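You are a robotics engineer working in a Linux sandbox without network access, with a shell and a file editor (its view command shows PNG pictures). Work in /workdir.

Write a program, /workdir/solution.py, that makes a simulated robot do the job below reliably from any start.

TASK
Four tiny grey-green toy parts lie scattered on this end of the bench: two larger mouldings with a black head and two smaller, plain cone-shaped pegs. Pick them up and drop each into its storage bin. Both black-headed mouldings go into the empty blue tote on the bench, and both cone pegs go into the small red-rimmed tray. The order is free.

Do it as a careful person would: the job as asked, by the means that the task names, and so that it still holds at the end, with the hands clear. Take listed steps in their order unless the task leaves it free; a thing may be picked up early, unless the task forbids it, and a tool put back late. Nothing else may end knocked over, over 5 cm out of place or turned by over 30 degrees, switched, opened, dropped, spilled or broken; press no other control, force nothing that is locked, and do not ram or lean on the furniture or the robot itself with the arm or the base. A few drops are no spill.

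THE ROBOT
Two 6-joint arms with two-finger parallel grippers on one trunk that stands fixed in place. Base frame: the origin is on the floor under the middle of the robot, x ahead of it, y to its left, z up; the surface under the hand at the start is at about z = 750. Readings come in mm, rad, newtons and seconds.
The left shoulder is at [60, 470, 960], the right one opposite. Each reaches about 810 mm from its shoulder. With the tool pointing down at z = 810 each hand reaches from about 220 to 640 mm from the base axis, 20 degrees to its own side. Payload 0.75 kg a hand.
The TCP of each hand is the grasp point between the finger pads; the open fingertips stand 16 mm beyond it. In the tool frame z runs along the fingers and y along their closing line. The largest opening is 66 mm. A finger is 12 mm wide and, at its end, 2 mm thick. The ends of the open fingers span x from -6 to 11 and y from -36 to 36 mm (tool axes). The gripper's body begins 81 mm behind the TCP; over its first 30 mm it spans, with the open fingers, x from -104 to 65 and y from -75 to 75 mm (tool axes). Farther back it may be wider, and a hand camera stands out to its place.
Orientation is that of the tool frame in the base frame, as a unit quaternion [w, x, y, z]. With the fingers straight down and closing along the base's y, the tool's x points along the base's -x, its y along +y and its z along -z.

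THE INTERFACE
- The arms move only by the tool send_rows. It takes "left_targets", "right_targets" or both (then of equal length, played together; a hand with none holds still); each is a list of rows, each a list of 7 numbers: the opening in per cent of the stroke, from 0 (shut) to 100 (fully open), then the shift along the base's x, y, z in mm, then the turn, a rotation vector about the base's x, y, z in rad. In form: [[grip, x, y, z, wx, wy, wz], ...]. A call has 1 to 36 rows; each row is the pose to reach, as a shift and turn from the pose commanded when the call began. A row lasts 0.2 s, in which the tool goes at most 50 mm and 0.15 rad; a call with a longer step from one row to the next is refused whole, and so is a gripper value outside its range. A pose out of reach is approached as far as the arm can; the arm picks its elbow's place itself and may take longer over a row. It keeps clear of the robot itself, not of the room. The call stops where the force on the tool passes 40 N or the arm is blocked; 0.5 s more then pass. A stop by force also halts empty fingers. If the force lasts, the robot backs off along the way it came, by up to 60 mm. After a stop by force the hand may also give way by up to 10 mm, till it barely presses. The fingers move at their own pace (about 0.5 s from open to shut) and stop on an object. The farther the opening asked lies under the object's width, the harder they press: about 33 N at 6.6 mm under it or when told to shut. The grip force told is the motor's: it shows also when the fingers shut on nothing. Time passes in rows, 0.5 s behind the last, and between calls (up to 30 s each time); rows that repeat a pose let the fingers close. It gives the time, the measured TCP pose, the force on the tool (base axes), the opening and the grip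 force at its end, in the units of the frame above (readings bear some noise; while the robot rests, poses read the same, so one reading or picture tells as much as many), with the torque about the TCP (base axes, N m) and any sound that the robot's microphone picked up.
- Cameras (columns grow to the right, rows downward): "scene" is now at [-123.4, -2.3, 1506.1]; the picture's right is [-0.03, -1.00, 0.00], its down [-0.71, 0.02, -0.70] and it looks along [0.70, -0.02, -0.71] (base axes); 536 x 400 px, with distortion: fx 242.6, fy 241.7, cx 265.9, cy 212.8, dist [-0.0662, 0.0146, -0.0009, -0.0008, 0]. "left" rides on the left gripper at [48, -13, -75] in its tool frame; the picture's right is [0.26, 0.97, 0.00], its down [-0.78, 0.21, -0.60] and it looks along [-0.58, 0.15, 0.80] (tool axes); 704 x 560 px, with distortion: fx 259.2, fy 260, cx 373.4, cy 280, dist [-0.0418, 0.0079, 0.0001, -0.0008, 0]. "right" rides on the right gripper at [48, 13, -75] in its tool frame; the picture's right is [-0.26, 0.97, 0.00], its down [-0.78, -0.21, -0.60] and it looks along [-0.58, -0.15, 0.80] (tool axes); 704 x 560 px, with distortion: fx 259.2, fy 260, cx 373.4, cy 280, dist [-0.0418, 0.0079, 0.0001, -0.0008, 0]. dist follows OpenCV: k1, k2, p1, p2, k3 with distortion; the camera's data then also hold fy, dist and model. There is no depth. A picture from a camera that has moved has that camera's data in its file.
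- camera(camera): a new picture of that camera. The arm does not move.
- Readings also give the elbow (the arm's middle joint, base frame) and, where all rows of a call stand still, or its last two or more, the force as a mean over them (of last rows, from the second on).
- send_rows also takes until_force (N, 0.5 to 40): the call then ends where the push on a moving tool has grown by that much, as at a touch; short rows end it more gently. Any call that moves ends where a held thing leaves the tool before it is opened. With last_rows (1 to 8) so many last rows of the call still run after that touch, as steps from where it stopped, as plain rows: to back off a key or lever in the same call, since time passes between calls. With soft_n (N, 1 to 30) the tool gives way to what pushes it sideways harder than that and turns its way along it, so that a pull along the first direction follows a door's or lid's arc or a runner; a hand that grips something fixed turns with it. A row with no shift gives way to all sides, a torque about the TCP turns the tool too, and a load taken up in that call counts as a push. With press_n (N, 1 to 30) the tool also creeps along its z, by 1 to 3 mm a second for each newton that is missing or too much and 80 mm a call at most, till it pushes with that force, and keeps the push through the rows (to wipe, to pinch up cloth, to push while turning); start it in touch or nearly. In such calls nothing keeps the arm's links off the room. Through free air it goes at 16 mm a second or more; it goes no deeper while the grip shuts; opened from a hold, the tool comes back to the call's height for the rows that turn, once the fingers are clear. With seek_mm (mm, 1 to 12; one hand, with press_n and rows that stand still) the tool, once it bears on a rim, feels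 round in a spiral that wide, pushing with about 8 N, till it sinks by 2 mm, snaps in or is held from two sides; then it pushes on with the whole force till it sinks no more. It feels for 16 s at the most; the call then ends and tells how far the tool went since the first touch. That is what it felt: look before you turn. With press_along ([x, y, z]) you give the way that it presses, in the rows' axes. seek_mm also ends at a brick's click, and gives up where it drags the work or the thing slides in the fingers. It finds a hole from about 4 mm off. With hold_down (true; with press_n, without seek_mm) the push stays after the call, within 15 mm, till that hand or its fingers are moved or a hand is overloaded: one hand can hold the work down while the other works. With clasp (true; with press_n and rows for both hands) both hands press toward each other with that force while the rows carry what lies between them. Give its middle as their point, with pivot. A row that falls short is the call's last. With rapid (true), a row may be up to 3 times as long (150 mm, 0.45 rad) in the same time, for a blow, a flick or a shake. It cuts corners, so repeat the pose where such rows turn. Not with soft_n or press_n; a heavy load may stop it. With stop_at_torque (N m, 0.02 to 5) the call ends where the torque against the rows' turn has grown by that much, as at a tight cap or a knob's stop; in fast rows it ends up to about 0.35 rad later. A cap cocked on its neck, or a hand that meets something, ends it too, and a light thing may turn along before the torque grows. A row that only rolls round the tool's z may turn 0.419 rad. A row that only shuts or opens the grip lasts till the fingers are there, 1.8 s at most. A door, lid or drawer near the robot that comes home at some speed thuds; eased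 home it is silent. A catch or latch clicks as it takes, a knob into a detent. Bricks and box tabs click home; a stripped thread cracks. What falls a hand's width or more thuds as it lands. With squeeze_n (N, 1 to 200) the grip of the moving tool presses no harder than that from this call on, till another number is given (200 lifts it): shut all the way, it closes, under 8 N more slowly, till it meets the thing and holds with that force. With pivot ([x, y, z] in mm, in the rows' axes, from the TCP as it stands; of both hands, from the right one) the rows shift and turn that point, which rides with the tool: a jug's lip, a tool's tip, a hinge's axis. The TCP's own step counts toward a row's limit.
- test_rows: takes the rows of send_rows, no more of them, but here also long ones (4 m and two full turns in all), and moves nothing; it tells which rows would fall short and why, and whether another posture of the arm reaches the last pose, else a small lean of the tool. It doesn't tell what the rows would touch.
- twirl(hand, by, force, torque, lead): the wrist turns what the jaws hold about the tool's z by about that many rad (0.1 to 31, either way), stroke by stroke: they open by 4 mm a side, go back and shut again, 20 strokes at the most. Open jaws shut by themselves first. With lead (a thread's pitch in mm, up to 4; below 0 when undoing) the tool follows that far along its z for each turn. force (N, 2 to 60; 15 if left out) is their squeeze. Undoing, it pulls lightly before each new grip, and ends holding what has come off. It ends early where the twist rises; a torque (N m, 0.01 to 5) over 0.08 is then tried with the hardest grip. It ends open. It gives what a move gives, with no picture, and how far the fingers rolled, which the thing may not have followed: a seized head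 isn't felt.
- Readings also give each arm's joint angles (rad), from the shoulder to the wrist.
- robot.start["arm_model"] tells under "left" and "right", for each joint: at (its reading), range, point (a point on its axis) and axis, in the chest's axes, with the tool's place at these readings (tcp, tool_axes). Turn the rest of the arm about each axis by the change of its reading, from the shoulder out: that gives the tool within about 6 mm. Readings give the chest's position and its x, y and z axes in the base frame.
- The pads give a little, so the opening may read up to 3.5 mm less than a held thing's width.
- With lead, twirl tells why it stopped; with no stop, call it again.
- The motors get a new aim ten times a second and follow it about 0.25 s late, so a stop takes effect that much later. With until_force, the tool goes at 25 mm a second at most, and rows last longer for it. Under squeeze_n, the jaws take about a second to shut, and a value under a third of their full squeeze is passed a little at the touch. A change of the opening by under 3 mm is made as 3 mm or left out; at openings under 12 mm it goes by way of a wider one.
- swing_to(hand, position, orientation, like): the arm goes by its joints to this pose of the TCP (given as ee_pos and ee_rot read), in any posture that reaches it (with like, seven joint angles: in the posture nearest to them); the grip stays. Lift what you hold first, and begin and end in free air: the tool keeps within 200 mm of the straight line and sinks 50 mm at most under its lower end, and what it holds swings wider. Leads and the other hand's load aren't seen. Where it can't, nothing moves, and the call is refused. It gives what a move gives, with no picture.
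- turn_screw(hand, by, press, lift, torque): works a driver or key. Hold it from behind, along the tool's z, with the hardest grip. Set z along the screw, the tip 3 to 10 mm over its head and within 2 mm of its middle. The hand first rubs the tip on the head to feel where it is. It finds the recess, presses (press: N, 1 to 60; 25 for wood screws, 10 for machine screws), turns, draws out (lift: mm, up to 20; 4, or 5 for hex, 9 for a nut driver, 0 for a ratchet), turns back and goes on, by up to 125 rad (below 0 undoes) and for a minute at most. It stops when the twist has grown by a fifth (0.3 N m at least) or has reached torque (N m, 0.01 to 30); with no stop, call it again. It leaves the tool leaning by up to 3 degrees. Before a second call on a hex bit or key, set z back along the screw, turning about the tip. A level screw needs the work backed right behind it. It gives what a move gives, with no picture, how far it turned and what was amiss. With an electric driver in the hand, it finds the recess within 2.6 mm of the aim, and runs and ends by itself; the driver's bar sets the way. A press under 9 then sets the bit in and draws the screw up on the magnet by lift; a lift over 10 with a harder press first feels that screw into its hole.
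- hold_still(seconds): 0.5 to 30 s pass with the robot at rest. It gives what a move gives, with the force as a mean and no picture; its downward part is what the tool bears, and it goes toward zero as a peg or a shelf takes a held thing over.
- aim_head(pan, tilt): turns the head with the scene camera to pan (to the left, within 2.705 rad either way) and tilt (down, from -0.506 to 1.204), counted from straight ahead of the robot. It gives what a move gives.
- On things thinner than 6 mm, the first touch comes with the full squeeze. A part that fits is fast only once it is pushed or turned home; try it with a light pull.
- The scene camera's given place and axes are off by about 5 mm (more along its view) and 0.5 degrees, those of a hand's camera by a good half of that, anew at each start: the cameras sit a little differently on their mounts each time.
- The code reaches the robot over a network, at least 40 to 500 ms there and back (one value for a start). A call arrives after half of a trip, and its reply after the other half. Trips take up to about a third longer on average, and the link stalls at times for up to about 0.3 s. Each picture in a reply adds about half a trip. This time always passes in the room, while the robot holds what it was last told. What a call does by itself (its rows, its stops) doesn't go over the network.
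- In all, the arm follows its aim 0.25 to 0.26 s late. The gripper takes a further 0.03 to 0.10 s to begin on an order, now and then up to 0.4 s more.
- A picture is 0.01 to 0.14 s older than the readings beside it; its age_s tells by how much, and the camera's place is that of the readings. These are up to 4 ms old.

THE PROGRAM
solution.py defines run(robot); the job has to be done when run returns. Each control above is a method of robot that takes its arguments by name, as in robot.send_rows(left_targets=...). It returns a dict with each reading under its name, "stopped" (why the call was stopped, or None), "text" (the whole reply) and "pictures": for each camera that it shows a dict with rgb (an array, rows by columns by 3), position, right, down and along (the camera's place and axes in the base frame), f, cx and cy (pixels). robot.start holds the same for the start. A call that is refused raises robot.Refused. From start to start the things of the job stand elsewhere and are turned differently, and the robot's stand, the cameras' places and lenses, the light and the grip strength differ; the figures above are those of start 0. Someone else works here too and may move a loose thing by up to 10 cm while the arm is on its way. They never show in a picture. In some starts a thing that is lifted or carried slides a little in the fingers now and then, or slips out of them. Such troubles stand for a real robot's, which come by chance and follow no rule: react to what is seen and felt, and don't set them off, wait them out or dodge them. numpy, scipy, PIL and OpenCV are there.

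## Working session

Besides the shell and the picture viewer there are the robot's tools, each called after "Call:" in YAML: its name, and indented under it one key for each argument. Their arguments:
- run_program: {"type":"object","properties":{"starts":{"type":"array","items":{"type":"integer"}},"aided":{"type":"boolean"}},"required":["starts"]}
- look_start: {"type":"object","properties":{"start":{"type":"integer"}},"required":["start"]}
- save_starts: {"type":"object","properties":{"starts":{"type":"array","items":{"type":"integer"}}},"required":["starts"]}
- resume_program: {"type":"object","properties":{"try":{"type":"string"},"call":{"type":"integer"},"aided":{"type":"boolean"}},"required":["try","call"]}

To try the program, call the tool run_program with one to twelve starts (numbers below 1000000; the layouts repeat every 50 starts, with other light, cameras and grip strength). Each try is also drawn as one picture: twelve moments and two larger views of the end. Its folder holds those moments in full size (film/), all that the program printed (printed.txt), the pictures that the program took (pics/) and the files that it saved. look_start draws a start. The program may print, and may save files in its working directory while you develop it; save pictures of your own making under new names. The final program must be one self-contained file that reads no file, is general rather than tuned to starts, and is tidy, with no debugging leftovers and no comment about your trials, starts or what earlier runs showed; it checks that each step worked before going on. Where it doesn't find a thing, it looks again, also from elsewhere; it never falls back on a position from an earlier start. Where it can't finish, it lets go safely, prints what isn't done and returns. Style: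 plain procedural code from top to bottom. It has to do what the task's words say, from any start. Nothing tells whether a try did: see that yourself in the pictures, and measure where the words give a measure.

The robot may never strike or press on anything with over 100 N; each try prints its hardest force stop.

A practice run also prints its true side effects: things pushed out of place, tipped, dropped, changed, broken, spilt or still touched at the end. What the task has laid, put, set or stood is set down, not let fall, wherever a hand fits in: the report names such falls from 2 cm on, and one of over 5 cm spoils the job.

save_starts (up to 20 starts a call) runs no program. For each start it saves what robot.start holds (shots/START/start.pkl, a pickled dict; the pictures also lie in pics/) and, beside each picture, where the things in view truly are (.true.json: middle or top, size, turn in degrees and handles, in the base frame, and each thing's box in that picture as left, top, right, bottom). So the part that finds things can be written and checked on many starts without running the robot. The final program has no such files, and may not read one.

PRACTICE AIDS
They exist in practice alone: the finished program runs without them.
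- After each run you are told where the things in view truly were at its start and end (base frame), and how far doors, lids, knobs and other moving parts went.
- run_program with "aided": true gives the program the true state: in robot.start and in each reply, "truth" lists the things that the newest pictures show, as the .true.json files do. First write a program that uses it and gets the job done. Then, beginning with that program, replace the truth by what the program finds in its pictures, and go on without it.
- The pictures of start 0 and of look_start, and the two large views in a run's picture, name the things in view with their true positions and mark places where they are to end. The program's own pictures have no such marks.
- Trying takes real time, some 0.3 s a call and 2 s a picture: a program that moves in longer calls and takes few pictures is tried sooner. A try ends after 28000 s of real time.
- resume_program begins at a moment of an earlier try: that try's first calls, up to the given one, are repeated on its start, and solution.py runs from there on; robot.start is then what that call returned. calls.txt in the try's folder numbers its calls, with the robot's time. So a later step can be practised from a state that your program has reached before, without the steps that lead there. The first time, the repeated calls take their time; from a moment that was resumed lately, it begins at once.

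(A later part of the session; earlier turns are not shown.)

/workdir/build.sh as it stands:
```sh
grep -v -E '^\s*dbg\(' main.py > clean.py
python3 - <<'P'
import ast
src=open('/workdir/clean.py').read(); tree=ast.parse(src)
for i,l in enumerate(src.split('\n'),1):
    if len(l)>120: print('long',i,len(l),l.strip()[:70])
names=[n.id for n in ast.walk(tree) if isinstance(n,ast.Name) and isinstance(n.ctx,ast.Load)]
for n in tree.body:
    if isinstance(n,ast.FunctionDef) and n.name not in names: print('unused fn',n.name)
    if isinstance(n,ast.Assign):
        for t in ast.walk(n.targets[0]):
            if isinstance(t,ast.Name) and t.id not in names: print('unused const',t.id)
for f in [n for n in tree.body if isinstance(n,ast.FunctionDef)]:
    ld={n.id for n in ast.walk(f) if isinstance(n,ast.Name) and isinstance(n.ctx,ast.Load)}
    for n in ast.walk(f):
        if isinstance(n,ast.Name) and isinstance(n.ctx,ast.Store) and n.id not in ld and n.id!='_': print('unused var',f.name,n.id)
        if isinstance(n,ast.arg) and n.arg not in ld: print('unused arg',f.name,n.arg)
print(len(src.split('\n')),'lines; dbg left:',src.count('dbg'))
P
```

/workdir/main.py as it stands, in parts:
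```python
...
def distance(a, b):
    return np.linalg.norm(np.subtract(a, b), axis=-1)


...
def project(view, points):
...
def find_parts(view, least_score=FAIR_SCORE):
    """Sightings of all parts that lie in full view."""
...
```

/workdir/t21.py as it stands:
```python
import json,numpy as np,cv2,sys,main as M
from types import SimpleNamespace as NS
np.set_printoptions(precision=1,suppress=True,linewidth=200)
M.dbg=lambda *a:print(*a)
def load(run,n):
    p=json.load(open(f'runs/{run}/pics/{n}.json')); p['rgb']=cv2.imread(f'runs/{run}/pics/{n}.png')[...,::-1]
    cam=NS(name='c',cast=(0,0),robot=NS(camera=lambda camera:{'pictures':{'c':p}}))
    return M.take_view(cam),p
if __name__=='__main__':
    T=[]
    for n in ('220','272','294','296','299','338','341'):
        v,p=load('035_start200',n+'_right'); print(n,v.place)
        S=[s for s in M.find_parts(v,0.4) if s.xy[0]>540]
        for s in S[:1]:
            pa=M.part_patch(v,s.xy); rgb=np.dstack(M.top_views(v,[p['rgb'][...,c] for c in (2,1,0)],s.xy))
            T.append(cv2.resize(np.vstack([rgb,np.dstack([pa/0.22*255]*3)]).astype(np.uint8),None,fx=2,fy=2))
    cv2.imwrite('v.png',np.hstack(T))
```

View /workdir/v.png

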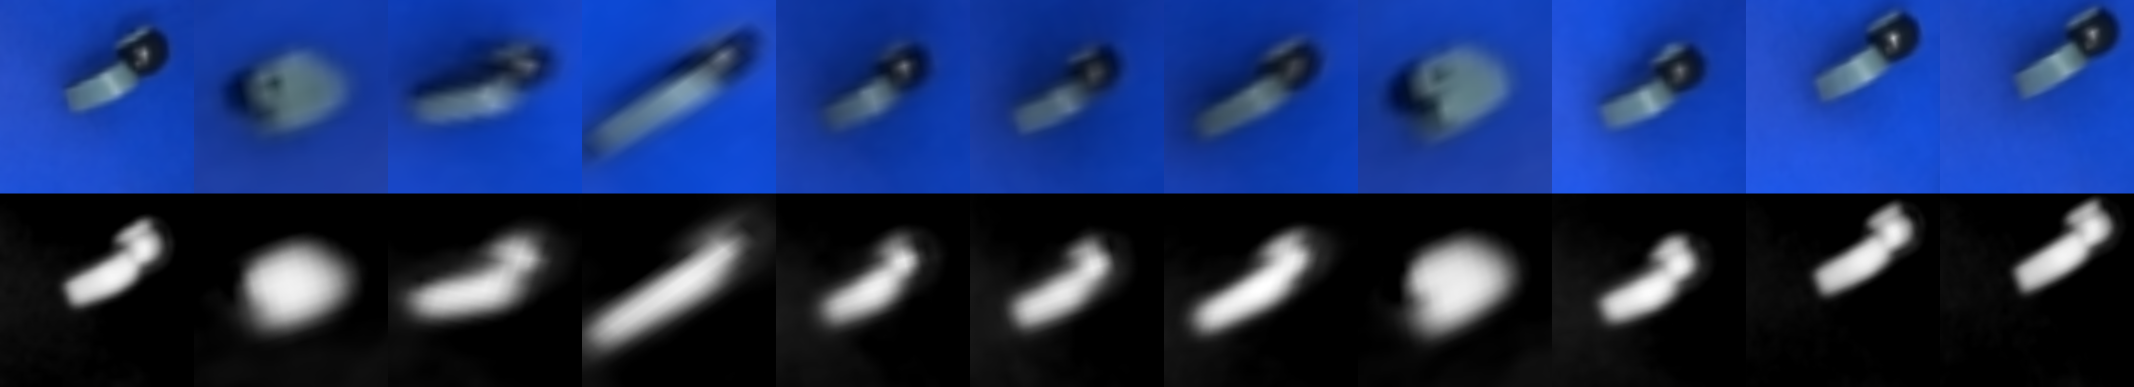

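```bash
cd /workdir; nproc; grep -n "def find_parts" -A24 main.py; ls runs/0{26,3[1-8],40}_*/pics/*_{left,right}.png 2>/dev/null | wc -l
```

```text
2
401:def find_parts(view, least_score=FAIR_SCORE):
402-    """Sightings of all parts that lie in full view."""
403-    cyan, blue = view.green - view.red, view.blue - view.green
404-    teal = (cyan - np.maximum(blue, 0) > 0.08) & (blue < 0.4) & (view.green > np.log(34)) & view.clear
405-    _, _, stats, centres = cv2.connectedComponentsWithStats(np.uint8(teal))
406-    sightings = []
407-    for k in np.argsort(-stats[1:, 4])[:40] + 1:
408-        centre = on_plane(view, rays_of(view, centres[k]), PART_Z)[0]
409-        if stats[k, 4] < 10 or centre[0] < TRUNK_FRONT or any(distance(centre, s.xy) < 10 for s in sightings):
410-            continue
411-        if distance(centre, view.place[:2]) > 1.4 * max(view.place[2] - PART_Z, 95):
412-            continue
413-        found = [sighting_at(view, centre)]
414-        if 0.5 < found[0].score < CLEAR_SCORE:
415-            spots = on_plane(view, rays_of(view, np.argwhere(teal)[:, ::-1]), PART_Z)
416-            found = pair_at(view, spots[distance(spots, centre) < 26]) or found
417-        sightings += [s for s in found if s.score > least_score and all(distance(s.xy, t.xy) > 5 for t in sightings)]
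418-    return sightings
419-
420-
421-def spot_of(arm, sighting):
422-    return on_plane(correct_view(arm, sighting.view), sighting.ray, PART_Z)
423-
424-
425-# ---------------------------------------------------------------- finding the bins
5152
```

```bash
cd /workdir; cp main.py main_v21.py; python3 - <<'E'
s=open('main.py').read()
s=s.replace('''    """Sightings of all parts that lie in full view."""
    cyan, blue = view.green - view.red, view.blue - view.green
    teal = (cyan - np.maximum(blue, 0) > 0.08) & (blue < 0.4) & (view.green > np.log(34)) & view.clear
    _, _, stats, centres = cv2.connectedComponentsWithStats(np.uint8(teal))
''','''    """Sightings of all parts that lie in full view. They show as teal spots or as small gaps in a blue ground."""
    cyan, blue = view.green - view.red, view.blue - view.green
    teal = (cyan - np.maximum(blue, 0) > 0.08) & (view.green > np.log(34))
    amid_blue = cv2.blur(np.float32(blue > 0.55), (31, 31)) > 0.8
    spotted = (teal | amid_blue) & (blue < 0.4) & view.clear
    _, _, stats, centres = cv2.connectedComponentsWithStats(np.uint8(spotted))
''',1)
s=s.replace("np.argwhere(teal)[:, ::-1]","np.argwhere(spotted)[:, ::-1]",1)
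open('main.py','w').write(s)
E
cat > t31.py <<'E'
import numpy as np,cv2,glob,sys,pickle,main as M, main_v21 as O
from t21 import load
M.dbg=O.dbg=lambda *a:None
cv2.setNumThreads(1)
part=int(sys.argv[1])
fs=sorted(f for pat in ('026','035','037','038','040') for f in glob.glob(f'runs/{pat}_*/pics/*.png') if 'scene' not in f)[part::2]
out=[];n=0
for f in fs:
    run,name=f.split('/')[1],f.split('/')[-1][:-4]
    v,p=load(run,name)
    blue=v.blue-v.green
    amid=(cv2.blur(np.float32(blue>0.55),(31,31))>0.8)&(blue<0.4)
    if amid.sum()<3: continue
    n+=1
    a,b=O.find_parts(v),M.find_parts(v)
    for tag,A,B in (('new',b,a),('lost',a,b)):
        for s in A:
            if all(M.distance(s.xy,t.xy)>4 for t in B):
                x,y=M.project(v,np.r_[s.xy,756.5])[0]
                crop=cv2.getRectSubPix(np.ascontiguousarray(p['rgb'][...,::-1]),(64,64),(float(x),float(y)))
                out.append((tag,run,name,s.xy,s.score,s.moulding_lead,crop))
print(len(fs),n,len(out)); pickle.dump(out,open(f't31_{part}.pkl','wb'))
E
time (OMP_NUM_THREADS=1 OPENBLAS_NUM_THREADS=1 python3 t31.py 0 & OMP_NUM_THREADS=1 OPENBLAS_NUM_THREADS=1 python3 t31.py 1; wait)
python3 - <<'E'
import pickle,cv2,numpy as np
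o=sorted(pickle.load(open('/workdir/t31_0.pkl','rb'))+pickle.load(open('/workdir/t31_1.pkl','rb')),key=lambda x:(x[0],x[1],x[2]))
print(len(o),sum(x[0]=='lost' for x in o))
T=[]
for tag,run,name,xy,sc,lead,c in o[:160]:
    c=cv2.resize(c,(120,120)); cv2.putText(c,f'{tag[0]} {run[9:]} {name[:5]}',(1,11),0,0.4,(0,255,255),1); cv2.putText(c,f'{sc:.2f} {lead:+.2f}',(1,116),0,0.4,(0,255,255),1); T.append(c)
while len(T)%16: T.append(T[0]*0)
cv2.imwrite('/workdir/v.png',np.vstack([np.hstack(T[i:i+16]) for i in range(0,len(T),16)]))
E
```

```text
1244 285 51
1244 304 43
94 1
real	4m30.822s
user	8m8.558s
sys	0m3.393s
```

View /workdir/v.png

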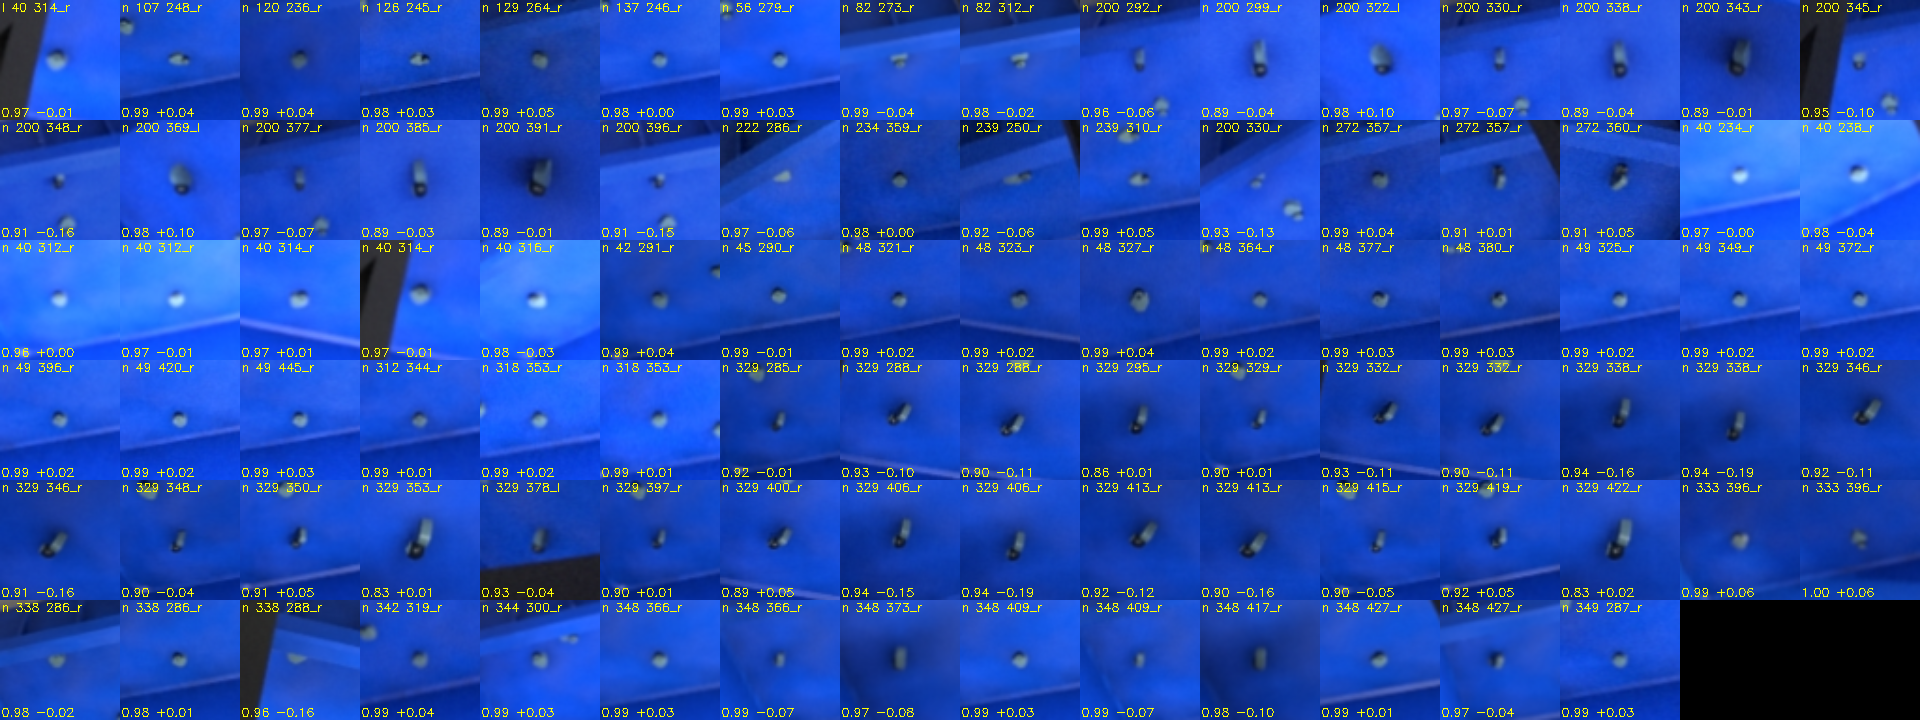

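```bash
cd /workdir; python3 - <<'E'
s=open('main.py').read()
old=s[s.index("    teal = (cyan - np.maximum(blue, 0) > 0.08) & (view.green"):s.index("    sightings = []\n    for k in np.argsort(-stats")]
s=s.replace(old,'''    unblue = (blue < 0.4) & view.clear
    teal = unblue & (cyan - np.maximum(blue, 0) > 0.08) & (view.green > np.log(34))
    amid_blue = unblue & (cv2.blur(np.float32(blue > 0.55), (31, 31)) > 0.8)
    _, _, stats, centres = cv2.connectedComponentsWithStats(np.uint8(teal | amid_blue))
''',1)
s=s.replace("np.argwhere(spotted)[:, ::-1]","np.argwhere(teal)[:, ::-1]",1)
open('main.py','w').write(s)
E
diff main_v21.py main.py; cat > t32.py <<'E'
import numpy as np,cv2,glob,sys,pickle,main as M
from t21 import load
M.dbg=lambda *a:None
o=pickle.load(open('t31_0.pkl','rb'))+pickle.load(open('t31_1.pkl','rb'))
keys={(x[1],x[2]) for x in o}
for run in ('040_start329','035_start200','040_start348','037_start272'):
    keys|={(run,f.split('/')[-1][:-4]) for f in glob.glob(f'runs/{run}/pics/*_right.png') if int(f.split('/')[-1][:3])>260}
n=0
for run,name in sorted(keys):
    v,p=load(run,name); S=M.find_parts(v); n+=1
    d=[M.distance(a.xy,b.xy) for i,a in enumerate(S) for b in S[:i]]
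    if d and min(d)<25: print('CLOSE',run,name,[(s.xy.round(),round(s.score,2)) for s in S])
    if run in('040_start329',) or run=='035_start200': print(run[9:],name[:3],[(tuple(s.xy.round().astype(int).tolist()),round(s.score,2),round(s.moulding_lead,2),int(s.range)) for s in S if s.xy[0]>540 and s.xy[1]<50])
print(n)
E
python3 t32.py
```

```text
402c402
<     """Sightings of all parts that lie in full view."""
---
>     """Sightings of all parts that lie in full view. They show as teal spots or as small gaps in a blue ground."""
404,405c404,407
<     teal = (cyan - np.maximum(blue, 0) > 0.08) & (blue < 0.4) & (view.green > np.log(34)) & view.clear
<     _, _, stats, centres = cv2.connectedComponentsWithStats(np.uint8(teal))
---
>     unblue = (blue < 0.4) & view.clear
>     teal = unblue & (cyan - np.maximum(blue, 0) > 0.08) & (view.green > np.log(34))
>     amid_blue = unblue & (cv2.blur(np.float32(blue > 0.55), (31, 31)) > 0.8)
>     _, _, stats, centres = cv2.connectedComponentsWithStats(np.uint8(teal | amid_blue))
200 264 []
200 272 [((544, -141), 0.99, 0.11, 189)]
200 292 []
200 294 []
200 296 []
200 299 [((544, -135), 1.0, 0.08, 308)]
200 322 []
200 330 []
200 333 []
200 335 []
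200 338 [((544, -135), 1.0, 0.08, 309)]
200 341 []
200 343 [((543, -132), 0.99, 0.08, 309)]
200 345 []
200 348 [((540, -130), 0.98, 0.03, 384)]
200 369 [((551, -168), 0.86, 0.01, 399)]
200 377 []
200 379 []
200 381 []
200 385 [((544, -135), 1.0, 0.07, 308)]
200 388 []
200 391 [((543, -132), 0.99, 0.09, 309)]
200 393 []
200 396 [((540, -130), 0.98, 0.02, 384)]
329 264 [((563, -158), 0.81, 0.01, 198)]
329 285 [((583, -157), 0.92, -0.01, 422)]
329 288 [((578, -153), 0.87, 0.06, 336)]
329 291 []
329 295 [((571, -161), 0.86, 0.01, 313)]
329 329 [((586, -159), 0.9, 0.01, 426)]
329 332 [((578, -153), 0.88, 0.03, 337)]
329 335 []
329 338 [((571, -161), 0.86, 0.03, 312)]
329 343 []
329 346 [((578, -158), 0.83, -0.0, 323)]
329 348 [((583, -160), 0.9, -0.04, 390)]
329 350 [((584, -148), 0.91, 0.05, 416)]
329 353 [((562, -159), 0.83, 0.01, 218)]
329 355 []
329 378 [((571, -167), 0.93, -0.04, 402)]
329 397 [((586, -159), 0.9, 0.01, 428)]
329 400 [((578, -152), 0.89, 0.05, 338)]
329 403 []
329 406 [((571, -162), 0.87, 0.03, 313)]
329 410 []
329 413 [((578, -158), 0.84, -0.02, 326)]
329 415 [((582, -160), 0.9, -0.05, 386)]
329 419 [((583, -149), 0.92, 0.05, 418)]
329 422 [((562, -160), 0.83, 0.02, 219)]
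329 424 [((564, -158), 0.8, -0.01, 206)]
125
```

```bash
cd /workdir; bash build.sh; cat main.py rec.py shim.py > solution.py; sed -n 225,262p runs/040_start329/calls.txt | tr '\n' ';'
```

```text
unused fn run
1048 lines; dbg left: 0
225 292.9 s send_rows;226 294.5 s send_rows;227 295.9 s send_rows;228 297.1 s send_rows;229 299.7 s send_rows;230 301.3 s send_rows;231 301.4 s camera;232 303.6 s send_rows;233 307.4 s send_rows;234 308.8 s send_rows;235 309.0 s camera;236 312.4 s send_rows;237 312.5 s camera;238 314.8 s send_rows;239 314.9 s camera;240 318.2 s send_rows;241 319.4 s send_rows;242 319.5 s camera;243 322.4 s send_rows;244 323.6 s send_rows;245 323.7 s camera;246 328.7 s send_rows;247 329.9 s send_rows;248 333.1 s send_rows;249 334.3 s send_rows;250 334.6 s camera;251 336.9 s send_rows;252 338.1 s send_rows;253 338.3 s camera;254 341.6 s send_rows;255 342.8 s send_rows;256 342.9 s camera;257 345.6 s send_rows;258 346.8 s send_rows;259 346.9 s camera;260 351.9 s send_rows;261 353.1 s send_rows;262 353.2 s camera;
```

Call:
resume_program:
  try: "040_start329"
  call: 385

```text
start 329: the program ran to its end; ended at 581 s after 26 calls; force stops 0; side effects: none; picture: runs/041_start329/film.png
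truly, at the start (base frame, mm): black-headed moulding middle [362.0, -94.0, 757.0], turned 139.0 degrees; empty blue tote middle [526.0, -79.0, 786.0], turned -90.0 degrees; black-headed moulding middle [266.0, -99.0, 757.0], turned -10.0 degrees; cone peg middle [323.0, 180.0, 755.0], turned -90.0 degrees; small red tray middle [501.0, 213.0, 763.0], turned -90.0 degrees; cone peg middle [308.0, 254.0, 755.0], turned -20.0 degrees; red stop button of the right fume booth middle [458.0, 548.0, 985.0], slid to -0.0 (shut 0.0, open 4.0); green start button of the right fume booth middle [458.0, 554.0, 898.0], slid to -0.0 (shut 0.0, open 4.0)
truly, at the end (base frame, mm): empty blue tote middle [526.0, -79.0, 786.0], turned -90.0 degrees; black-headed moulding middle [550.0, -157.0, 762.0], turned -34.0 degrees; cone peg middle [521.0, 204.0, 762.0], turned 54.0 degrees; small red tray middle [501.0, 213.0, 763.0], turned -90.0 degrees; cone peg middle [507.0, 239.0, 757.0], turned -4.0 degrees; steel paint mask with 4 windows middle [425.0, 710.0, 759.0], turned -90.0 degrees
truly, parts that move: red stop button of the right fume booth slides from 0 (shut) to 4 (open) mm: -0 at the start, -0 to -0 on the way, -0 at the end; green start button of the right fume booth slides from 0 (shut) to 4 (open) mm: -0 at the start, -0 to -0 on the way, -0 at the end; fan speed knob of the right fume booth turns from 0 (shut) to 120 (open) degrees: 0 at the start, 0 to 0 on the way, 0 at the end
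Done: 2 of 2 mouldings seen in the tote.
Done: 2 of 2 pegs seen in the tray.
```

```bash
cd /workdir; grep PART runs/041_start329/trace.txt; cp clean.py solution.py; cp clean.py final_v22.py; grep -c dbg solution.py; tail -5 solution.py
```

```text
 22 PART peg [515.4 198.5] 140 lead -0.23 stored
 22 PART peg [502.1 234.2] 86 lead -0.15 stored
 22 PART moulding [ 543.1 -144.7] 312 lead 0.11 stored
 22 PART moulding [ 490.7 -147.7] 186 lead 0.13 stored
0
    for arm in job.arms:
        attempt(job, f"Clearing the {arm.name} hand", park, arm)
    for kind, box in job.bins.items():
        count = sum(part.kind == kind and stored(job, part) for part in job.parts)
        print(f"{'Done' if count >= EACH_KIND else 'Not done'}: {count} of {EACH_KIND} {kind}s seen in the {box.name}.")
```

Call:
run_program:
  starts: [402,406,409,414,416,420,425,427,431,436,440,447]

```text
start 402: the program ran to its end; ended at 395 s after 263 calls; force stops 0; side effects: none; picture: runs/042_start402/film.png
truly, at the start (base frame, mm): black-headed moulding middle [361.0, -69.0, 757.0], turned -77.0 degrees; empty blue tote middle [526.0, -79.0, 786.0], turned -90.0 degrees; black-headed moulding middle [352.0, -121.0, 757.0], turned 156.0 degrees; cone peg middle [323.0, 180.0, 755.0], turned -90.0 degrees; small red tray middle [501.0, 212.0, 763.0], turned -90.0 degrees; cone peg middle [308.0, 254.0, 755.0], turned -20.0 degrees; red stop button of the right fume booth middle [458.0, 548.0, 985.0], slid to -0.0 (shut 0.0, open 4.0); green start button of the right fume booth middle [458.0, 554.0, 898.0], slid to -0.0 (shut 0.0, open 4.0); fan speed knob of the right fume booth middle [455.0, 548.0, 820.0], turned to 0.0 degrees (shut 0.0, open 120.0)
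truly, at the end (base frame, mm): empty blue tote middle [526.0, -79.0, 786.0], turned -90.0 degrees; black-headed moulding middle [526.0, -88.0, 759.0], turned -107.0 degrees; cone peg middle [496.0, 174.0, 758.0], turned -13.0 degrees; small red tray middle [501.0, 212.0, 763.0], turned -90.0 degrees; cone peg middle [503.0, 215.0, 758.0], turned -16.0 degrees
truly, parts that move: red stop button of the right fume booth slides from 0 (shut) to 4 (open) mm: -0 at the start, -0 to -0 on the way, -0 at the end; green start button of the right fume booth slides from 0 (shut) to 4 (open) mm: -0 at the start, -0 to -0 on the way, -0 at the end; fan speed knob of the right fume booth turns from 0 (shut) to 120 (open) degrees: 0 at the start, 0 to 0 on the way, 0 at the end
Done: 2 of 2 mouldings seen in the tote.
Done: 2 of 2 pegs seen in the tray.

start 406: the program ran to its end; ended at 433 s after 277 calls; force stops 0; side effects: none; picture: runs/042_start406/film.png
truly, at the start (base frame, mm): black-headed moulding middle [405.0, -33.0, 757.0], turned -82.0 degrees; empty blue tote middle [576.0, -129.0, 786.0], turned -90.0 degrees; black-headed moulding middle [338.0, -157.0, 757.0], turned -42.0 degrees; cone peg middle [373.0, 130.0, 755.0], turned -90.0 degrees; small red tray middle [551.0, 162.0, 763.0], turned -90.0 degrees; cone peg middle [358.0, 204.0, 755.0], turned -20.0 degrees; red stop button of the right fume booth middle [508.0, 498.0, 985.0], slid to -0.0 (shut 0.0, open 4.0); green start button of the right fume booth middle [508.0, 504.0, 898.0], slid to -0.0 (shut 0.0, open 4.0); fan speed knob of the right fume booth middle [505.0, 498.0, 820.0], turned to 0.0 degrees (shut 0.0, open 120.0)
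truly, at the end (base frame, mm): black-headed moulding middle [617.0, -171.0, 759.0], turned 177.0 degrees; empty blue tote middle [576.0, -129.0, 786.0], turned -90.0 degrees; cone peg middle [567.0, 149.0, 757.0], turned -4.0 degrees; small red tray middle [551.0, 162.0, 763.0], turned -90.0 degrees; cone peg middle [570.0, 183.0, 757.0], turned -19.0 degrees; fan speed knob of the right fume booth middle [505.0, 498.0, 820.0], turned to 0.0 degrees (shut 0.0, open 120.0); steel paint mask with 4 windows middle [475.0, 660.0, 759.0], turned -90.0 degrees
truly, parts that move: red stop button of the right fume booth slides from 0 (shut) to 4 (open) mm: -0 at the start, -0 to -0 on the way, -0 at the end; green start button of the right fume booth slides from 0 (shut) to 4 (open) mm: -0 at the start, -0 to -0 on the way, -0 at the end; fan speed knob of the right fume booth turns from 0 (shut) to 120 (open) degrees: 0 at the start, 0 to 0 on the way, 0 at the end
Done: 2 of 2 mouldings seen in the tote.
Done: 2 of 2 pegs seen in the tray.

start 409: the program crashed; ended at 707 s after 475 calls; force stops 0; side effects: none; picture: runs/042_start409/film.png
truly, at the start (base frame, mm): black-headed moulding middle [263.0, 76.0, 757.0], turned -79.0 degrees; empty blue tote middle [476.0, -29.0, 786.0], turned -90.0 degrees; black-headed moulding middle [252.0, -84.0, 757.0], turned 87.0 degrees; cone peg middle [273.0, 230.0, 755.0], turned -90.0 degrees; small red tray middle [451.0, 262.0, 763.0], turned -90.0 degrees; cone peg middle [258.0, 304.0, 755.0], turned -20.0 degrees; red stop button of the right fume booth middle [408.0, 598.0, 985.0], slid to -0.0 (shut 0.0, open 4.0); green start button of the right fume booth middle [408.0, 604.0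, 898.0], slid to -0.0 (shut 0.0, open 4.0); fan speed knob of the right fume booth middle [405.0, 598.0, 820.0], turned to 0.0 degrees (shut 0.0, open 120.0)
truly, at the end (base frame, mm): black-headed moulding middle [456.0, 48.0, 760.0], turned -7.0 degrees; empty blue tote middle [476.0, -29.0, 786.0], turned -90.0 degrees; black-headed moulding middle [448.0, -103.0, 760.0], turned 6.0 degrees; cone peg middle [394.0, 204.0, 756.0], turned 175.0 degrees; small red tray middle [451.0, 262.0, 763.0], turned -90.0 degrees; cone peg middle [443.0, 213.0, 758.0], turned 45.0 degrees; red stop button of the right fume booth middle [408.0, 598.0, 985.0], slid to -0.0 (shut 0.0, open 4.0); green start button of the right fume booth middle [408.0, 604.0, 898.0], slid to -0.0 (shut 0.0, open 4.0); fan speed knob of the right fume booth middle [405.0, 598.0, 820.0], turned to 0.0 degrees (shut 0.0, open 120.0)
truly, parts that move: red stop button of the right fume booth slides from 0 (shut) to 4 (open) mm: -0 at the start, -0 to -0 on the way, -0 at the end; green start button of the right fume booth slides from 0 (shut) to 4 (open) mm: -0 at the start, -0 to -0 on the way, -0 at the end; fan speed knob of the right fume booth turns from 0 (shut) to 120 (open) degrees: 0 at the start, 0 to 0 on the way, 0 at the end
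Putting a peg away: stopped in row 7 (left hand): the held thing left the tool; the commanded pose is now the measured one
Putting a peg away: stopped in row 9 (left hand): the held thing left the tool; the commanded pose is now the measured one
Putting a peg away: neither hand gets to it
Putting a peg away: neither hand gets to it
Putting a peg away: neither hand gets to it
Putting a peg away: neither hand gets to it
Putting a peg away: neither hand gets to it
Putting a peg away: neither hand gets to it
Putting a peg away: neither hand gets to it
Traceback (most recent call last):
  File "solution.py", line 1032, in run
    if not attempt(job, "Taking stock", take_stock, job, wide):
           ~~~~~~~^^^^^^^^^^^^^^^^^^^^^^^^^^^^^^^^^^^^^^^^^^^^
  File "solution.py", line 1020, in attempt
    step(*arguments)
    ~~~~^^^^^^^^^^^^
  File "solution.py", line 753, in take_stock
    for track in survey(job, arm, wide):
                 ~~~~~~^^^^^^^^^^^^^^^^
  File "solution.py", line 720, in survey
    for sighting in find_parts(correct_view(arm, view)):
                    ~~~~~~~~~~^^^^^^^^^^^^^^^^^^^^^^^^^
  File "solution.py", line 414, in find_parts
    spots = on_plane(view, rays_of(view, np.argwhere(teal)[:, ::-1]), PART_Z)
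                           ~~~~~~~^^^^^^^^^^^^^^^^^^^^^^^^^^^^^^^^^^
  File "solution.py", line 262, in rays_of
    flat = cv2.undistortPoints(np.reshape(pixels, (-1, 1, 2)).astype(float), view.lens, view.dist)[:, 0]
           ~~~~~~~~~~~~~~~~~~~^^^^^^^^^^^^^^^^^^^^^^^^^^^^^^^^^^^^^^^^^^^^^^^^^^^^^^^^^^^^^^^^^^^^
cv2.error: OpenCV(4.12.0) /io/opencv/modules/calib3d/src/undistort.dispatch.cpp:347: error: (-215:Assertion failed) CV_IS_MAT(_src) && CV_IS_MAT(_dst) && (_src->rows == 1 || _src->cols == 1) && (_dst->rows == 1 || _dst->cols == 1) && _src->cols + _src->rows - 1 == _dst->rows + _dst->cols - 1 && (CV_MAT_TYPE(_src->type) == CV_32FC2 || CV_MAT_TYPE(_src->type) == CV_64FC2) && (CV_MAT_TYPE(_dst->type) == CV_32FC2 || CV_MAT_TYPE(_dst->type) == CV_64FC2) in function 'cvUndistortPointsInternal'

start 414: the program ran to its end; ended at 384 s after 269 calls; force stops 0; side effects: none; picture: runs/042_start414/film.png
truly, at the start (base frame, mm): black-headed moulding middle [330.0, 75.0, 757.0], turned -123.0 degrees; empty blue tote middle [526.0, -79.0, 786.0], turned -90.0 degrees; black-headed moulding middle [358.0, -94.0, 757.0], turned -140.0 degrees; cone peg middle [323.0, 180.0, 755.0], turned -90.0 degrees; small red tray middle [501.0, 213.0, 763.0], turned -90.0 degrees; cone peg middle [308.0, 254.0, 755.0], turned -20.0 degrees; red stop button of the right fume booth middle [458.0, 548.0, 985.0], slid to -0.0 (shut 0.0, open 4.0); green start button of the right fume booth middle [458.0, 554.0, 898.0], slid to -0.0 (shut 0.0, open 4.0)
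truly, at the end (base frame, mm): empty blue tote middle [526.0, -79.0, 786.0], turned -90.0 degrees; black-headed moulding middle [573.0, -90.0, 758.0], turned 176.0 degrees; cone peg middle [498.0, 262.0, 758.0], turned -29.0 degrees; small red tray middle [501.0, 213.0, 763.0], turned -90.0 degrees; cone peg middle [497.0, 210.0, 758.0], turned -3.0 degrees; steel paint mask with 4 windows middle [425.0, 710.0, 759.0], turned -90.0 degrees
truly, parts that move: red stop button of the right fume booth slides from 0 (shut) to 4 (open) mm: -0 at the start, -0 to -0 on the way, -0 at the end; green start button of the right fume booth slides from 0 (shut) to 4 (open) mm: -0 at the start, -0 to -0 on the way, -0 at the end; fan speed knob of the right fume booth turns from 0 (shut) to 120 (open) degrees: 0 at the start, 0 to 0 on the way, 0 at the end
Done: 2 of 2 mouldings seen in the tote.
Done: 2 of 2 pegs seen in the tray.

start 416: the program ran to its end; ended at 448 s after 337 calls; force stops 0; side effects: none; picture: runs/042_start416/film.png
truly, at the start (base frame, mm): black-headed moulding middle [402.0, 84.0, 757.0], turned 43.0 degrees; empty blue tote middle [576.0, -79.0, 786.0], turned -90.0 degrees; black-headed moulding middle [354.0, -66.0, 757.0], turned 45.0 degrees; cone peg middle [373.0, 180.0, 755.0], turned -90.0 degrees; small red tray middle [551.0, 213.0, 763.0], turned -90.0 degrees; cone peg middle [358.0, 254.0, 755.0], turned -20.0 degrees; red stop button of the right fume booth middle [508.0, 548.0, 985.0], slid to -0.0 (shut 0.0, open 4.0); green start button of the right fume booth middle [508.0, 554.0, 898.0], slid to -0.0 (shut 0.0, open 4.0); fan speed knob of the right fume booth middle [505.0, 548.0, 820.0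], turned to 0.0 degrees (shut 0.0, open 120.0)
truly, at the end (base frame, mm): empty blue tote middle [576.0, -79.0, 786.0], turned -90.0 degrees; black-headed moulding middle [620.0, -116.0, 758.0], turned 7.0 degrees; cone peg middle [584.0, 193.0, 757.0], turned -157.0 degrees; small red tray middle [551.0, 213.0, 763.0], turned -90.0 degrees; cone peg middle [547.0, 218.0, 758.0], turned 18.0 degrees; green start button of the right fume booth middle [508.0, 554.0, 898.0], slid to -0.0 (shut 0.0, open 4.0)
truly, parts that move: red stop button of the right fume booth slides from 0 (shut) to 4 (open) mm: -0 at the start, -0 to -0 on the way, -0 at the end; green start button of the right fume booth slides from 0 (shut) to 4 (open) mm: -0 at the start, -0 to -0 on the way, -0 at the end; fan speed knob of the right fume booth turns from 0 (shut) to 120 (open) degrees: 0 at the start, 0 to 0 on the way, 0 at the end
Putting a peg away: stopped in row 7 (left hand): the held thing left the tool; the commanded pose is now the measured one
Done: 2 of 2 mouldings seen in the tote.
Done: 2 of 2 pegs seen in the tray.

start 420: the program ran to its end; ended at 378 s after 254 calls; force stops 0; side effects: none; picture: runs/042_start420/film.png
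truly, at the start (base frame, mm): black-headed moulding middle [347.0, -126.0, 757.0], turned 95.0 degrees; empty blue tote middle [476.0, -79.0, 786.0], turned -90.0 degrees; black-headed moulding middle [296.0, 16.0, 757.0], turned 113.0 degrees; cone peg middle [273.0, 180.0, 755.0], turned -90.0 degrees; small red tray middle [451.0, 212.0, 763.0], turned -90.0 degrees; cone peg middle [258.0, 254.0, 755.0], turned -20.0 degrees; red stop button of the right fume booth middle [408.0, 548.0, 985.0], slid to -0.0 (shut 0.0, open 4.0); green start button of the right fume booth middle [408.0, 554.0, 898.0], slid to -0.0 (shut 0.0, open 4.0); fan speed knob of the right fume booth middle [405.0, 548.0, 820.0], turned to 0.0 degrees (shut 0.0, open 120.0)
truly, at the end (base frame, mm): empty blue tote middle [476.0, -79.0, 786.0], turned -90.0 degrees; black-headed moulding middle [478.0, -99.0, 759.0], turned -109.0 degrees; cone peg middle [454.0, 188.0, 758.0], turned 13.0 degrees; small red tray middle [451.0, 212.0, 763.0], turned -90.0 degrees; cone peg middle [448.0, 230.0, 758.0], turned -11.0 degrees; red stop button of the right fume booth middle [408.0, 548.0, 985.0], slid to -0.0 (shut 0.0, open 4.0); fan speed knob of the right fume booth middle [405.0, 548.0, 820.0], turned to 0.0 degrees (shut 0.0, open 120.0); steel paint mask with 4 windows middle [375.0, 710.0, 759.0], turned -90.0 degrees
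truly, parts that move: red stop button of the right fume booth slides from 0 (shut) to 4 (open) mm: -0 at the start, -0 to -0 on the way, -0 at the end; green start button of the right fume booth slides from 0 (shut) to 4 (open) mm: -0 at the start, -0 to -0 on the way, -0 at the end; fan speed knob of the right fume booth turns from 0 (shut) to 120 (open) degrees: 0 at the start, 0 to 0 on the way, 0 at the end
Done: 2 of 2 mouldings seen in the tote.
Done: 2 of 2 pegs seen in the tray.

start 425: the program ran to its end; ended at 1285 s after 983 calls; force stops 0; side effects: peg on the floor; picture: runs/042_start425/film.png
truly, at the start (base frame, mm): black-headed moulding middle [241.0, -2.0, 757.0], turned 12.0 degrees; empty blue tote middle [476.0, -79.0, 786.0], turned -90.0 degrees; black-headed moulding middle [240.0, -132.0, 757.0], turned 26.0 degrees; cone peg middle [273.0, 180.0, 755.0], turned -90.0 degrees; small red tray middle [451.0, 212.0, 763.0], turned -90.0 degrees; cone peg middle [258.0, 254.0, 755.0], turned -20.0 degrees; red stop button of the right fume booth middle [408.0, 548.0, 985.0], slid to -0.0 (shut 0.0, open 4.0); green start button of the right fume booth middle [408.0, 554.0, 898.0], slid to -0.0 (shut 0.0, open 4.0); fan speed knob of the right fume booth middle [405.0, 548.0, 820.0], turned to 0.0 degrees (shut 0.0, open 120.0)
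truly, at the end (base frame, mm): empty blue tote middle [476.0, -79.0, 786.0], turned -90.0 degrees; cone peg middle [462.0, 219.0, 757.0], turned -33.0 degrees; small red tray middle [451.0, 212.0, 763.0], turned -90.0 degrees; red stop button of the right fume booth middle [408.0, 548.0, 985.0], slid to -0.0 (shut 0.0, open 4.0); green start button of the right fume booth middle [408.0, 554.0, 898.0], slid to -0.0 (shut 0.0, open 4.0); fan speed knob of the right fume booth middle [405.0, 548.0, 820.0], turned to 0.0 degrees (shut 0.0, open 120.0); steel paint mask with 4 windows middle [375.0, 710.0, 759.0], turned -90.0 degrees
truly, parts that move: red stop button of the right fume booth slides from 0 (shut) to 4 (open) mm: -0 at the start, -0 to -0 on the way, -0 at the end; green start button of the right fume booth slides from 0 (shut) to 4 (open) mm: -0 at the start, -0 to -0 on the way, -0 at the end; fan speed knob of the right fume booth turns from 0 (shut) to 120 (open) degrees: 0 at the start, 0 to 0 on the way, 0 at the end
Putting a peg away: the fingers get no hold of it
Putting a peg away: the fingers get no hold of it
Putting a peg away: it is no longer where it was
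Done: 2 of 2 mouldings seen in the tote.
Not done: 1 of 2 pegs seen in the tray.

start 427: the program ran to its end; ended at 467 s after 303 calls; force stops 0; side effects: none; picture: runs/042_start427/film.png
truly, at the start (base frame, mm): black-headed moulding middle [260.0, 86.0, 757.0], turned -4.0 degrees; empty blue tote middle [526.0, -79.0, 786.0], turned -90.0 degrees; black-headed moulding middle [269.0, -39.0, 757.0], turned -74.0 degrees; cone peg middle [323.0, 180.0, 755.0], turned -90.0 degrees; small red tray middle [501.0, 212.0, 763.0], turned -90.0 degrees; cone peg middle [308.0, 254.0, 755.0], turned -20.0 degrees; red stop button of the right fume booth middle [458.0, 548.0, 985.0], slid to -0.0 (shut 0.0, open 4.0); green start button of the right fume booth middle [458.0, 554.0, 898.0], slid to -0.0 (shut 0.0, open 4.0); fan speed knob of the right fume booth middle [455.0, 548.0, 820.0], turned to 0.0 degrees (shut 0.0, open 120.0)
truly, at the end (base frame, mm): black-headed moulding middle [559.0, -87.0, 759.0], turned -85.0 degrees; empty blue tote middle [526.0, -79.0, 786.0], turned -90.0 degrees; cone peg middle [516.0, 179.0, 758.0], turned -26.0 degrees; small red tray middle [501.0, 212.0, 763.0], turned -90.0 degrees; cone peg middle [500.0, 217.0, 758.0], turned 168.0 degrees; steel paint mask with 4 windows middle [425.0, 710.0, 759.0], turned -90.0 degrees
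truly, parts that move: red stop button of the right fume booth slides from 0 (shut) to 4 (open) mm: -0 at the start, -0 to -0 on the way, -0 at the end; green start button of the right fume booth slides from 0 (shut) to 4 (open) mm: -0 at the start, -0 to -0 on the way, -0 at the end; fan speed knob of the right fume booth turns from 0 (shut) to 120 (open) degrees: 0 at the start, 0 to 0 on the way, 0 at the end
Done: 2 of 2 mouldings seen in the tote.
Done: 2 of 2 pegs seen in the tray.

start 431: the program ran to its end; ended at 355 s after 265 calls; force stops 0; side effects: none; picture: runs/042_start431/film.png
truly, at the start (base frame, mm): black-headed moulding middle [355.0, 14.0, 757.0], turned 27.0 degrees; empty blue tote middle [526.0, -79.0, 786.0], turned -90.0 degrees; black-headed moulding middle [382.0, -41.0, 757.0], turned 165.0 degrees; cone peg middle [323.0, 180.0, 755.0], turned -90.0 degrees; small red tray middle [501.0, 212.0, 763.0], turned -90.0 degrees; cone peg middle [308.0, 254.0, 755.0], turned -20.0 degrees; red stop button of the right fume booth middle [458.0, 548.0, 985.0], slid to -0.0 (shut 0.0, open 4.0); green start button of the right fume booth middle [458.0, 554.0, 898.0], slid to -0.0 (shut 0.0, open 4.0)
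truly, at the end (base frame, mm): black-headed moulding middle [575.0, -96.0, 758.0], turned -2.0 degrees; empty blue tote middle [526.0, -79.0, 786.0], turned -90.0 degrees; cone peg middle [513.0, 270.0, 757.0], turned -9.0 degrees; small red tray middle [499.0, 213.0, 763.0], turned -90.0 degrees; cone peg middle [498.0, 207.0, 758.0], turned -12.0 degrees; red stop button of the right fume booth middle [458.0, 548.0, 985.0], slid to -0.0 (shut 0.0, open 4.0); fan speed knob of the right fume booth middle [455.0, 548.0, 820.0], turned to 0.0 degrees (shut 0.0, open 120.0); steel paint mask with 4 windows middle [425.0, 710.0, 759.0], turned -90.0 degrees
truly, parts that move: red stop button of the right fume booth slides from 0 (shut) to 4 (open) mm: -0 at the start, -0 to -0 on the way, -0 at the end; green start button of the right fume booth slides from 0 (shut) to 4 (open) mm: -0 at the start, -0 to -0 on the way, -0 at the end; fan speed knob of the right fume booth turns from 0 (shut) to 120 (open) degrees: 0 at the start, 0 to 0 on the way, 0 at the end
Done: 2 of 2 mouldings seen in the tote.
Done: 2 of 2 pegs seen in the tray.

start 436: the program ran to its end; ended at 365 s after 270 calls; force stops 0; side effects: none; picture: runs/042_start436/film.png
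truly, at the start (base frame, mm): black-headed moulding middle [296.0, 39.0, 757.0], turned -19.0 degrees; empty blue tote middle [476.0, -79.0, 786.0], turned -90.0 degrees; black-headed moulding middle [237.0, -136.0, 757.0], turned -109.0 degrees; cone peg middle [273.0, 180.0, 755.0], turned -90.0 degrees; small red tray middle [451.0, 212.0, 763.0], turned -90.0 degrees; cone peg middle [258.0, 254.0, 755.0], turned -20.0 degrees; red stop button of the right fume booth middle [408.0, 548.0, 985.0], slid to -0.0 (shut 0.0, open 4.0); green start button of the right fume booth middle [408.0, 554.0, 898.0], slid to -0.0 (shut 0.0, open 4.0); fan speed knob of the right fume booth middle [405.0, 548.0, 820.0], turned to 0.0 degrees (shut 0.0, open 120.0)
truly, at the end (base frame, mm): black-headed moulding middle [474.0, -87.0, 759.0], turned 82.0 degrees; empty blue tote middle [476.0, -79.0, 786.0], turned -90.0 degrees; cone peg middle [468.0, 210.0, 757.0], turned -41.0 degrees; small red tray middle [451.0, 212.0, 763.0], turned -90.0 degrees; cone peg middle [445.0, 230.0, 758.0], turned -16.0 degrees; red stop button of the right fume booth middle [408.0, 548.0, 985.0], slid to -0.0 (shut 0.0, open 4.0); green start button of the right fume booth middle [408.0, 554.0, 898.0], slid to -0.0 (shut 0.0, open 4.0); fan speed knob of the right fume booth middle [405.0, 548.0, 820.0], turned to 0.0 degrees (shut 0.0, open 120.0); steel paint mask with 4 windows middle [375.0, 710.0, 759.0], turned -90.0 degrees
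truly, parts that move: red stop button of the right fume booth slides from 0 (shut) to 4 (open) mm: -0 at the start, -0 to -0 on the way, -0 at the end; green start button of the right fume booth slides from 0 (shut) to 4 (open) mm: -0 at the start, -0 to -0 on the way, -0 at the end; fan speed knob of the right fume booth turns from 0 (shut) to 120 (open) degrees: 0 at the start, 0 to 0 on the way, 0 at the end
Done: 2 of 2 mouldings seen in the tote.
Done: 2 of 2 pegs seen in the tray.

start 440: the program ran to its end; ended at 416 s after 266 calls; force stops 0; side effects: none; picture: runs/042_start440/film.png
truly, at the start (base frame, mm): black-headed moulding middle [272.0, -17.0, 757.0], turned -166.0 degrees; empty blue tote middle [526.0, -79.0, 786.0], turned -90.0 degrees; black-headed moulding middle [364.0, -47.0, 757.0], turned -102.0 degrees; cone peg middle [323.0, 180.0, 755.0], turned -90.0 degrees; small red tray middle [501.0, 213.0, 763.0], turned -90.0 degrees; cone peg middle [308.0, 254.0, 755.0], turned -20.0 degrees; red stop button of the right fume booth middle [458.0, 548.0, 985.0], slid to -0.0 (shut 0.0, open 4.0); green start button of the right fume booth middle [458.0, 554.0, 898.0], slid to -0.0 (shut 0.0, open 4.0); fan speed knob of the right fume booth middle [455.0, 548.0, 820.0], turned to 0.0 degrees (shut 0.0, open 120.0); steel paint mask with 4 windows middle [425.0, 710.0, 759.0], turned -90.0 degrees
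truly, at the end (base frame, mm): black-headed moulding middle [571.0, -77.0, 758.0], turned -172.0 degrees; empty blue tote middle [526.0, -79.0, 786.0], turned -90.0 degrees; cone peg middle [488.0, 181.0, 758.0], turned 6.0 degrees; small red tray middle [501.0, 213.0, 763.0], turned -90.0 degrees; cone peg middle [496.0, 233.0, 758.0], turned -19.0 degrees
truly, parts that move: red stop button of the right fume booth slides from 0 (shut) to 4 (open) mm: -0 at the start, -0 to -0 on the way, -0 at the end; green start button of the right fume booth slides from 0 (shut) to 4 (open) mm: -0 at the start, -0 to -0 on the way, -0 at the end; fan speed knob of the right fume booth turns from 0 (shut) to 120 (open) degrees: 0 at the start, 0 to 0 on the way, 0 at the end
Done: 2 of 2 mouldings seen in the tote.
Done: 2 of 2 pegs seen in the tray.

start 447: the program ran to its end; ended at 353 s after 262 calls; force stops 0; side effects: none; picture: runs/042_start447/film.png
truly, at the start (base frame, mm): black-headed moulding middle [385.0, -121.0, 757.0], turned -40.0 degrees; empty blue tote middle [526.0, -79.0, 786.0], turned -90.0 degrees; black-headed moulding middle [282.0, -17.0, 757.0], turned 108.0 degrees; cone peg middle [323.0, 180.0, 755.0], turned -90.0 degrees; small red tray middle [501.0, 213.0, 763.0], turned -90.0 degrees; cone peg middle [308.0, 254.0, 755.0], turned -20.0 degrees; red stop button of the right fume booth middle [458.0, 548.0, 985.0], slid to -0.0 (shut 0.0, open 4.0); green start button of the right fume booth middle [458.0, 554.0, 898.0], slid to -0.0 (shut 0.0, open 4.0); fan speed knob of the right fume booth middle [455.0, 548.0, 820.0], turned to 0.0 degrees (shut 0.0, open 120.0)
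truly, at the end (base frame, mm): empty blue tote middle [526.0, -79.0, 786.0], turned -90.0 degrees; cone peg middle [503.0, 199.0, 758.0], turned -13.0 degrees; small red tray middle [501.0, 213.0, 763.0], turned -90.0 degrees; cone peg middle [499.0, 235.0, 758.0], turned -13.0 degrees
truly, parts that move: red stop button of the right fume booth slides from 0 (shut) to 4 (open) mm: -0 at the start, -0 to -0 on the way, -0 at the end; green start button of the right fume booth slides from 0 (shut) to 4 (open) mm: -0 at the start, -0 to -0 on the way, -0 at the end; fan speed knob of the right fume booth turns from 0 (shut) to 120 (open) degrees: 0 at the start, 0 to 0 on the way, 0 at the end
Done: 2 of 2 mouldings seen in the tote.
Done: 2 of 2 pegs seen in the tray.
```

```bash
cd /workdir; python3 - <<'E'
import cv2,numpy as np,json,glob
def sheet(run,out,sel):
    fs=sorted(glob.glob(f'/workdir/runs/{run}/pics/*_left.png'))
    P=[json.load(open(f[:-4]+'.json')) for f in fs]
    T=[]
    for f,p in zip(fs,P):
        if sel(f,p):
            im=cv2.imread(f)[150:300,290:470].copy()
            cv2.putText(im,f[-13:-9].strip('/')+' %.0f'%p['position'][2],(2,12),0,0.45,(0,255,255),1); T.append(im)
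            print(f[-13:-9],np.round(p['position']),np.round(p['right'],2),end=' | ') if p['position'][2]<852 else 0
    while len(T)%11: T.append(T[0]*0)
    cv2.imwrite(out,np.vstack([np.hstack(T[i:i+11]) for i in range(0,len(T),11)]))
sheet('042_start425','/workdir/v.png',lambda f,p:p['position'][2]<945)
E
```

```text
/061 [214. 263. 843.] [ 0.08  0.99 -0.09] | /146 [194. 254. 851.] [0.32 0.93 0.18] | /183 [194. 254. 852.] [0.29 0.94 0.18] | /220 [193. 255. 852.] [0.29 0.94 0.18] | /299 [282. 220. 843.] [ 1.   -0.01 -0.08] | /338 [292. 213. 844.] [ 0.98 -0.18 -0.08] | /605 [191. 255. 852.] [0.29 0.94 0.17] | /641 [190. 252. 851.] [0.27 0.95 0.16] | /678 [188. 252. 851.] [0.23 0.96 0.17] | /714 [188. 252. 851.] [0.2  0.97 0.16] | /749 [186. 251. 851.] [0.2  0.97 0.16] | /786 [185. 251. 851.] [0.19 0.97 0.16] | /855 [170. 247. 845.] [-0.15  0.98  0.1 ] | 
```

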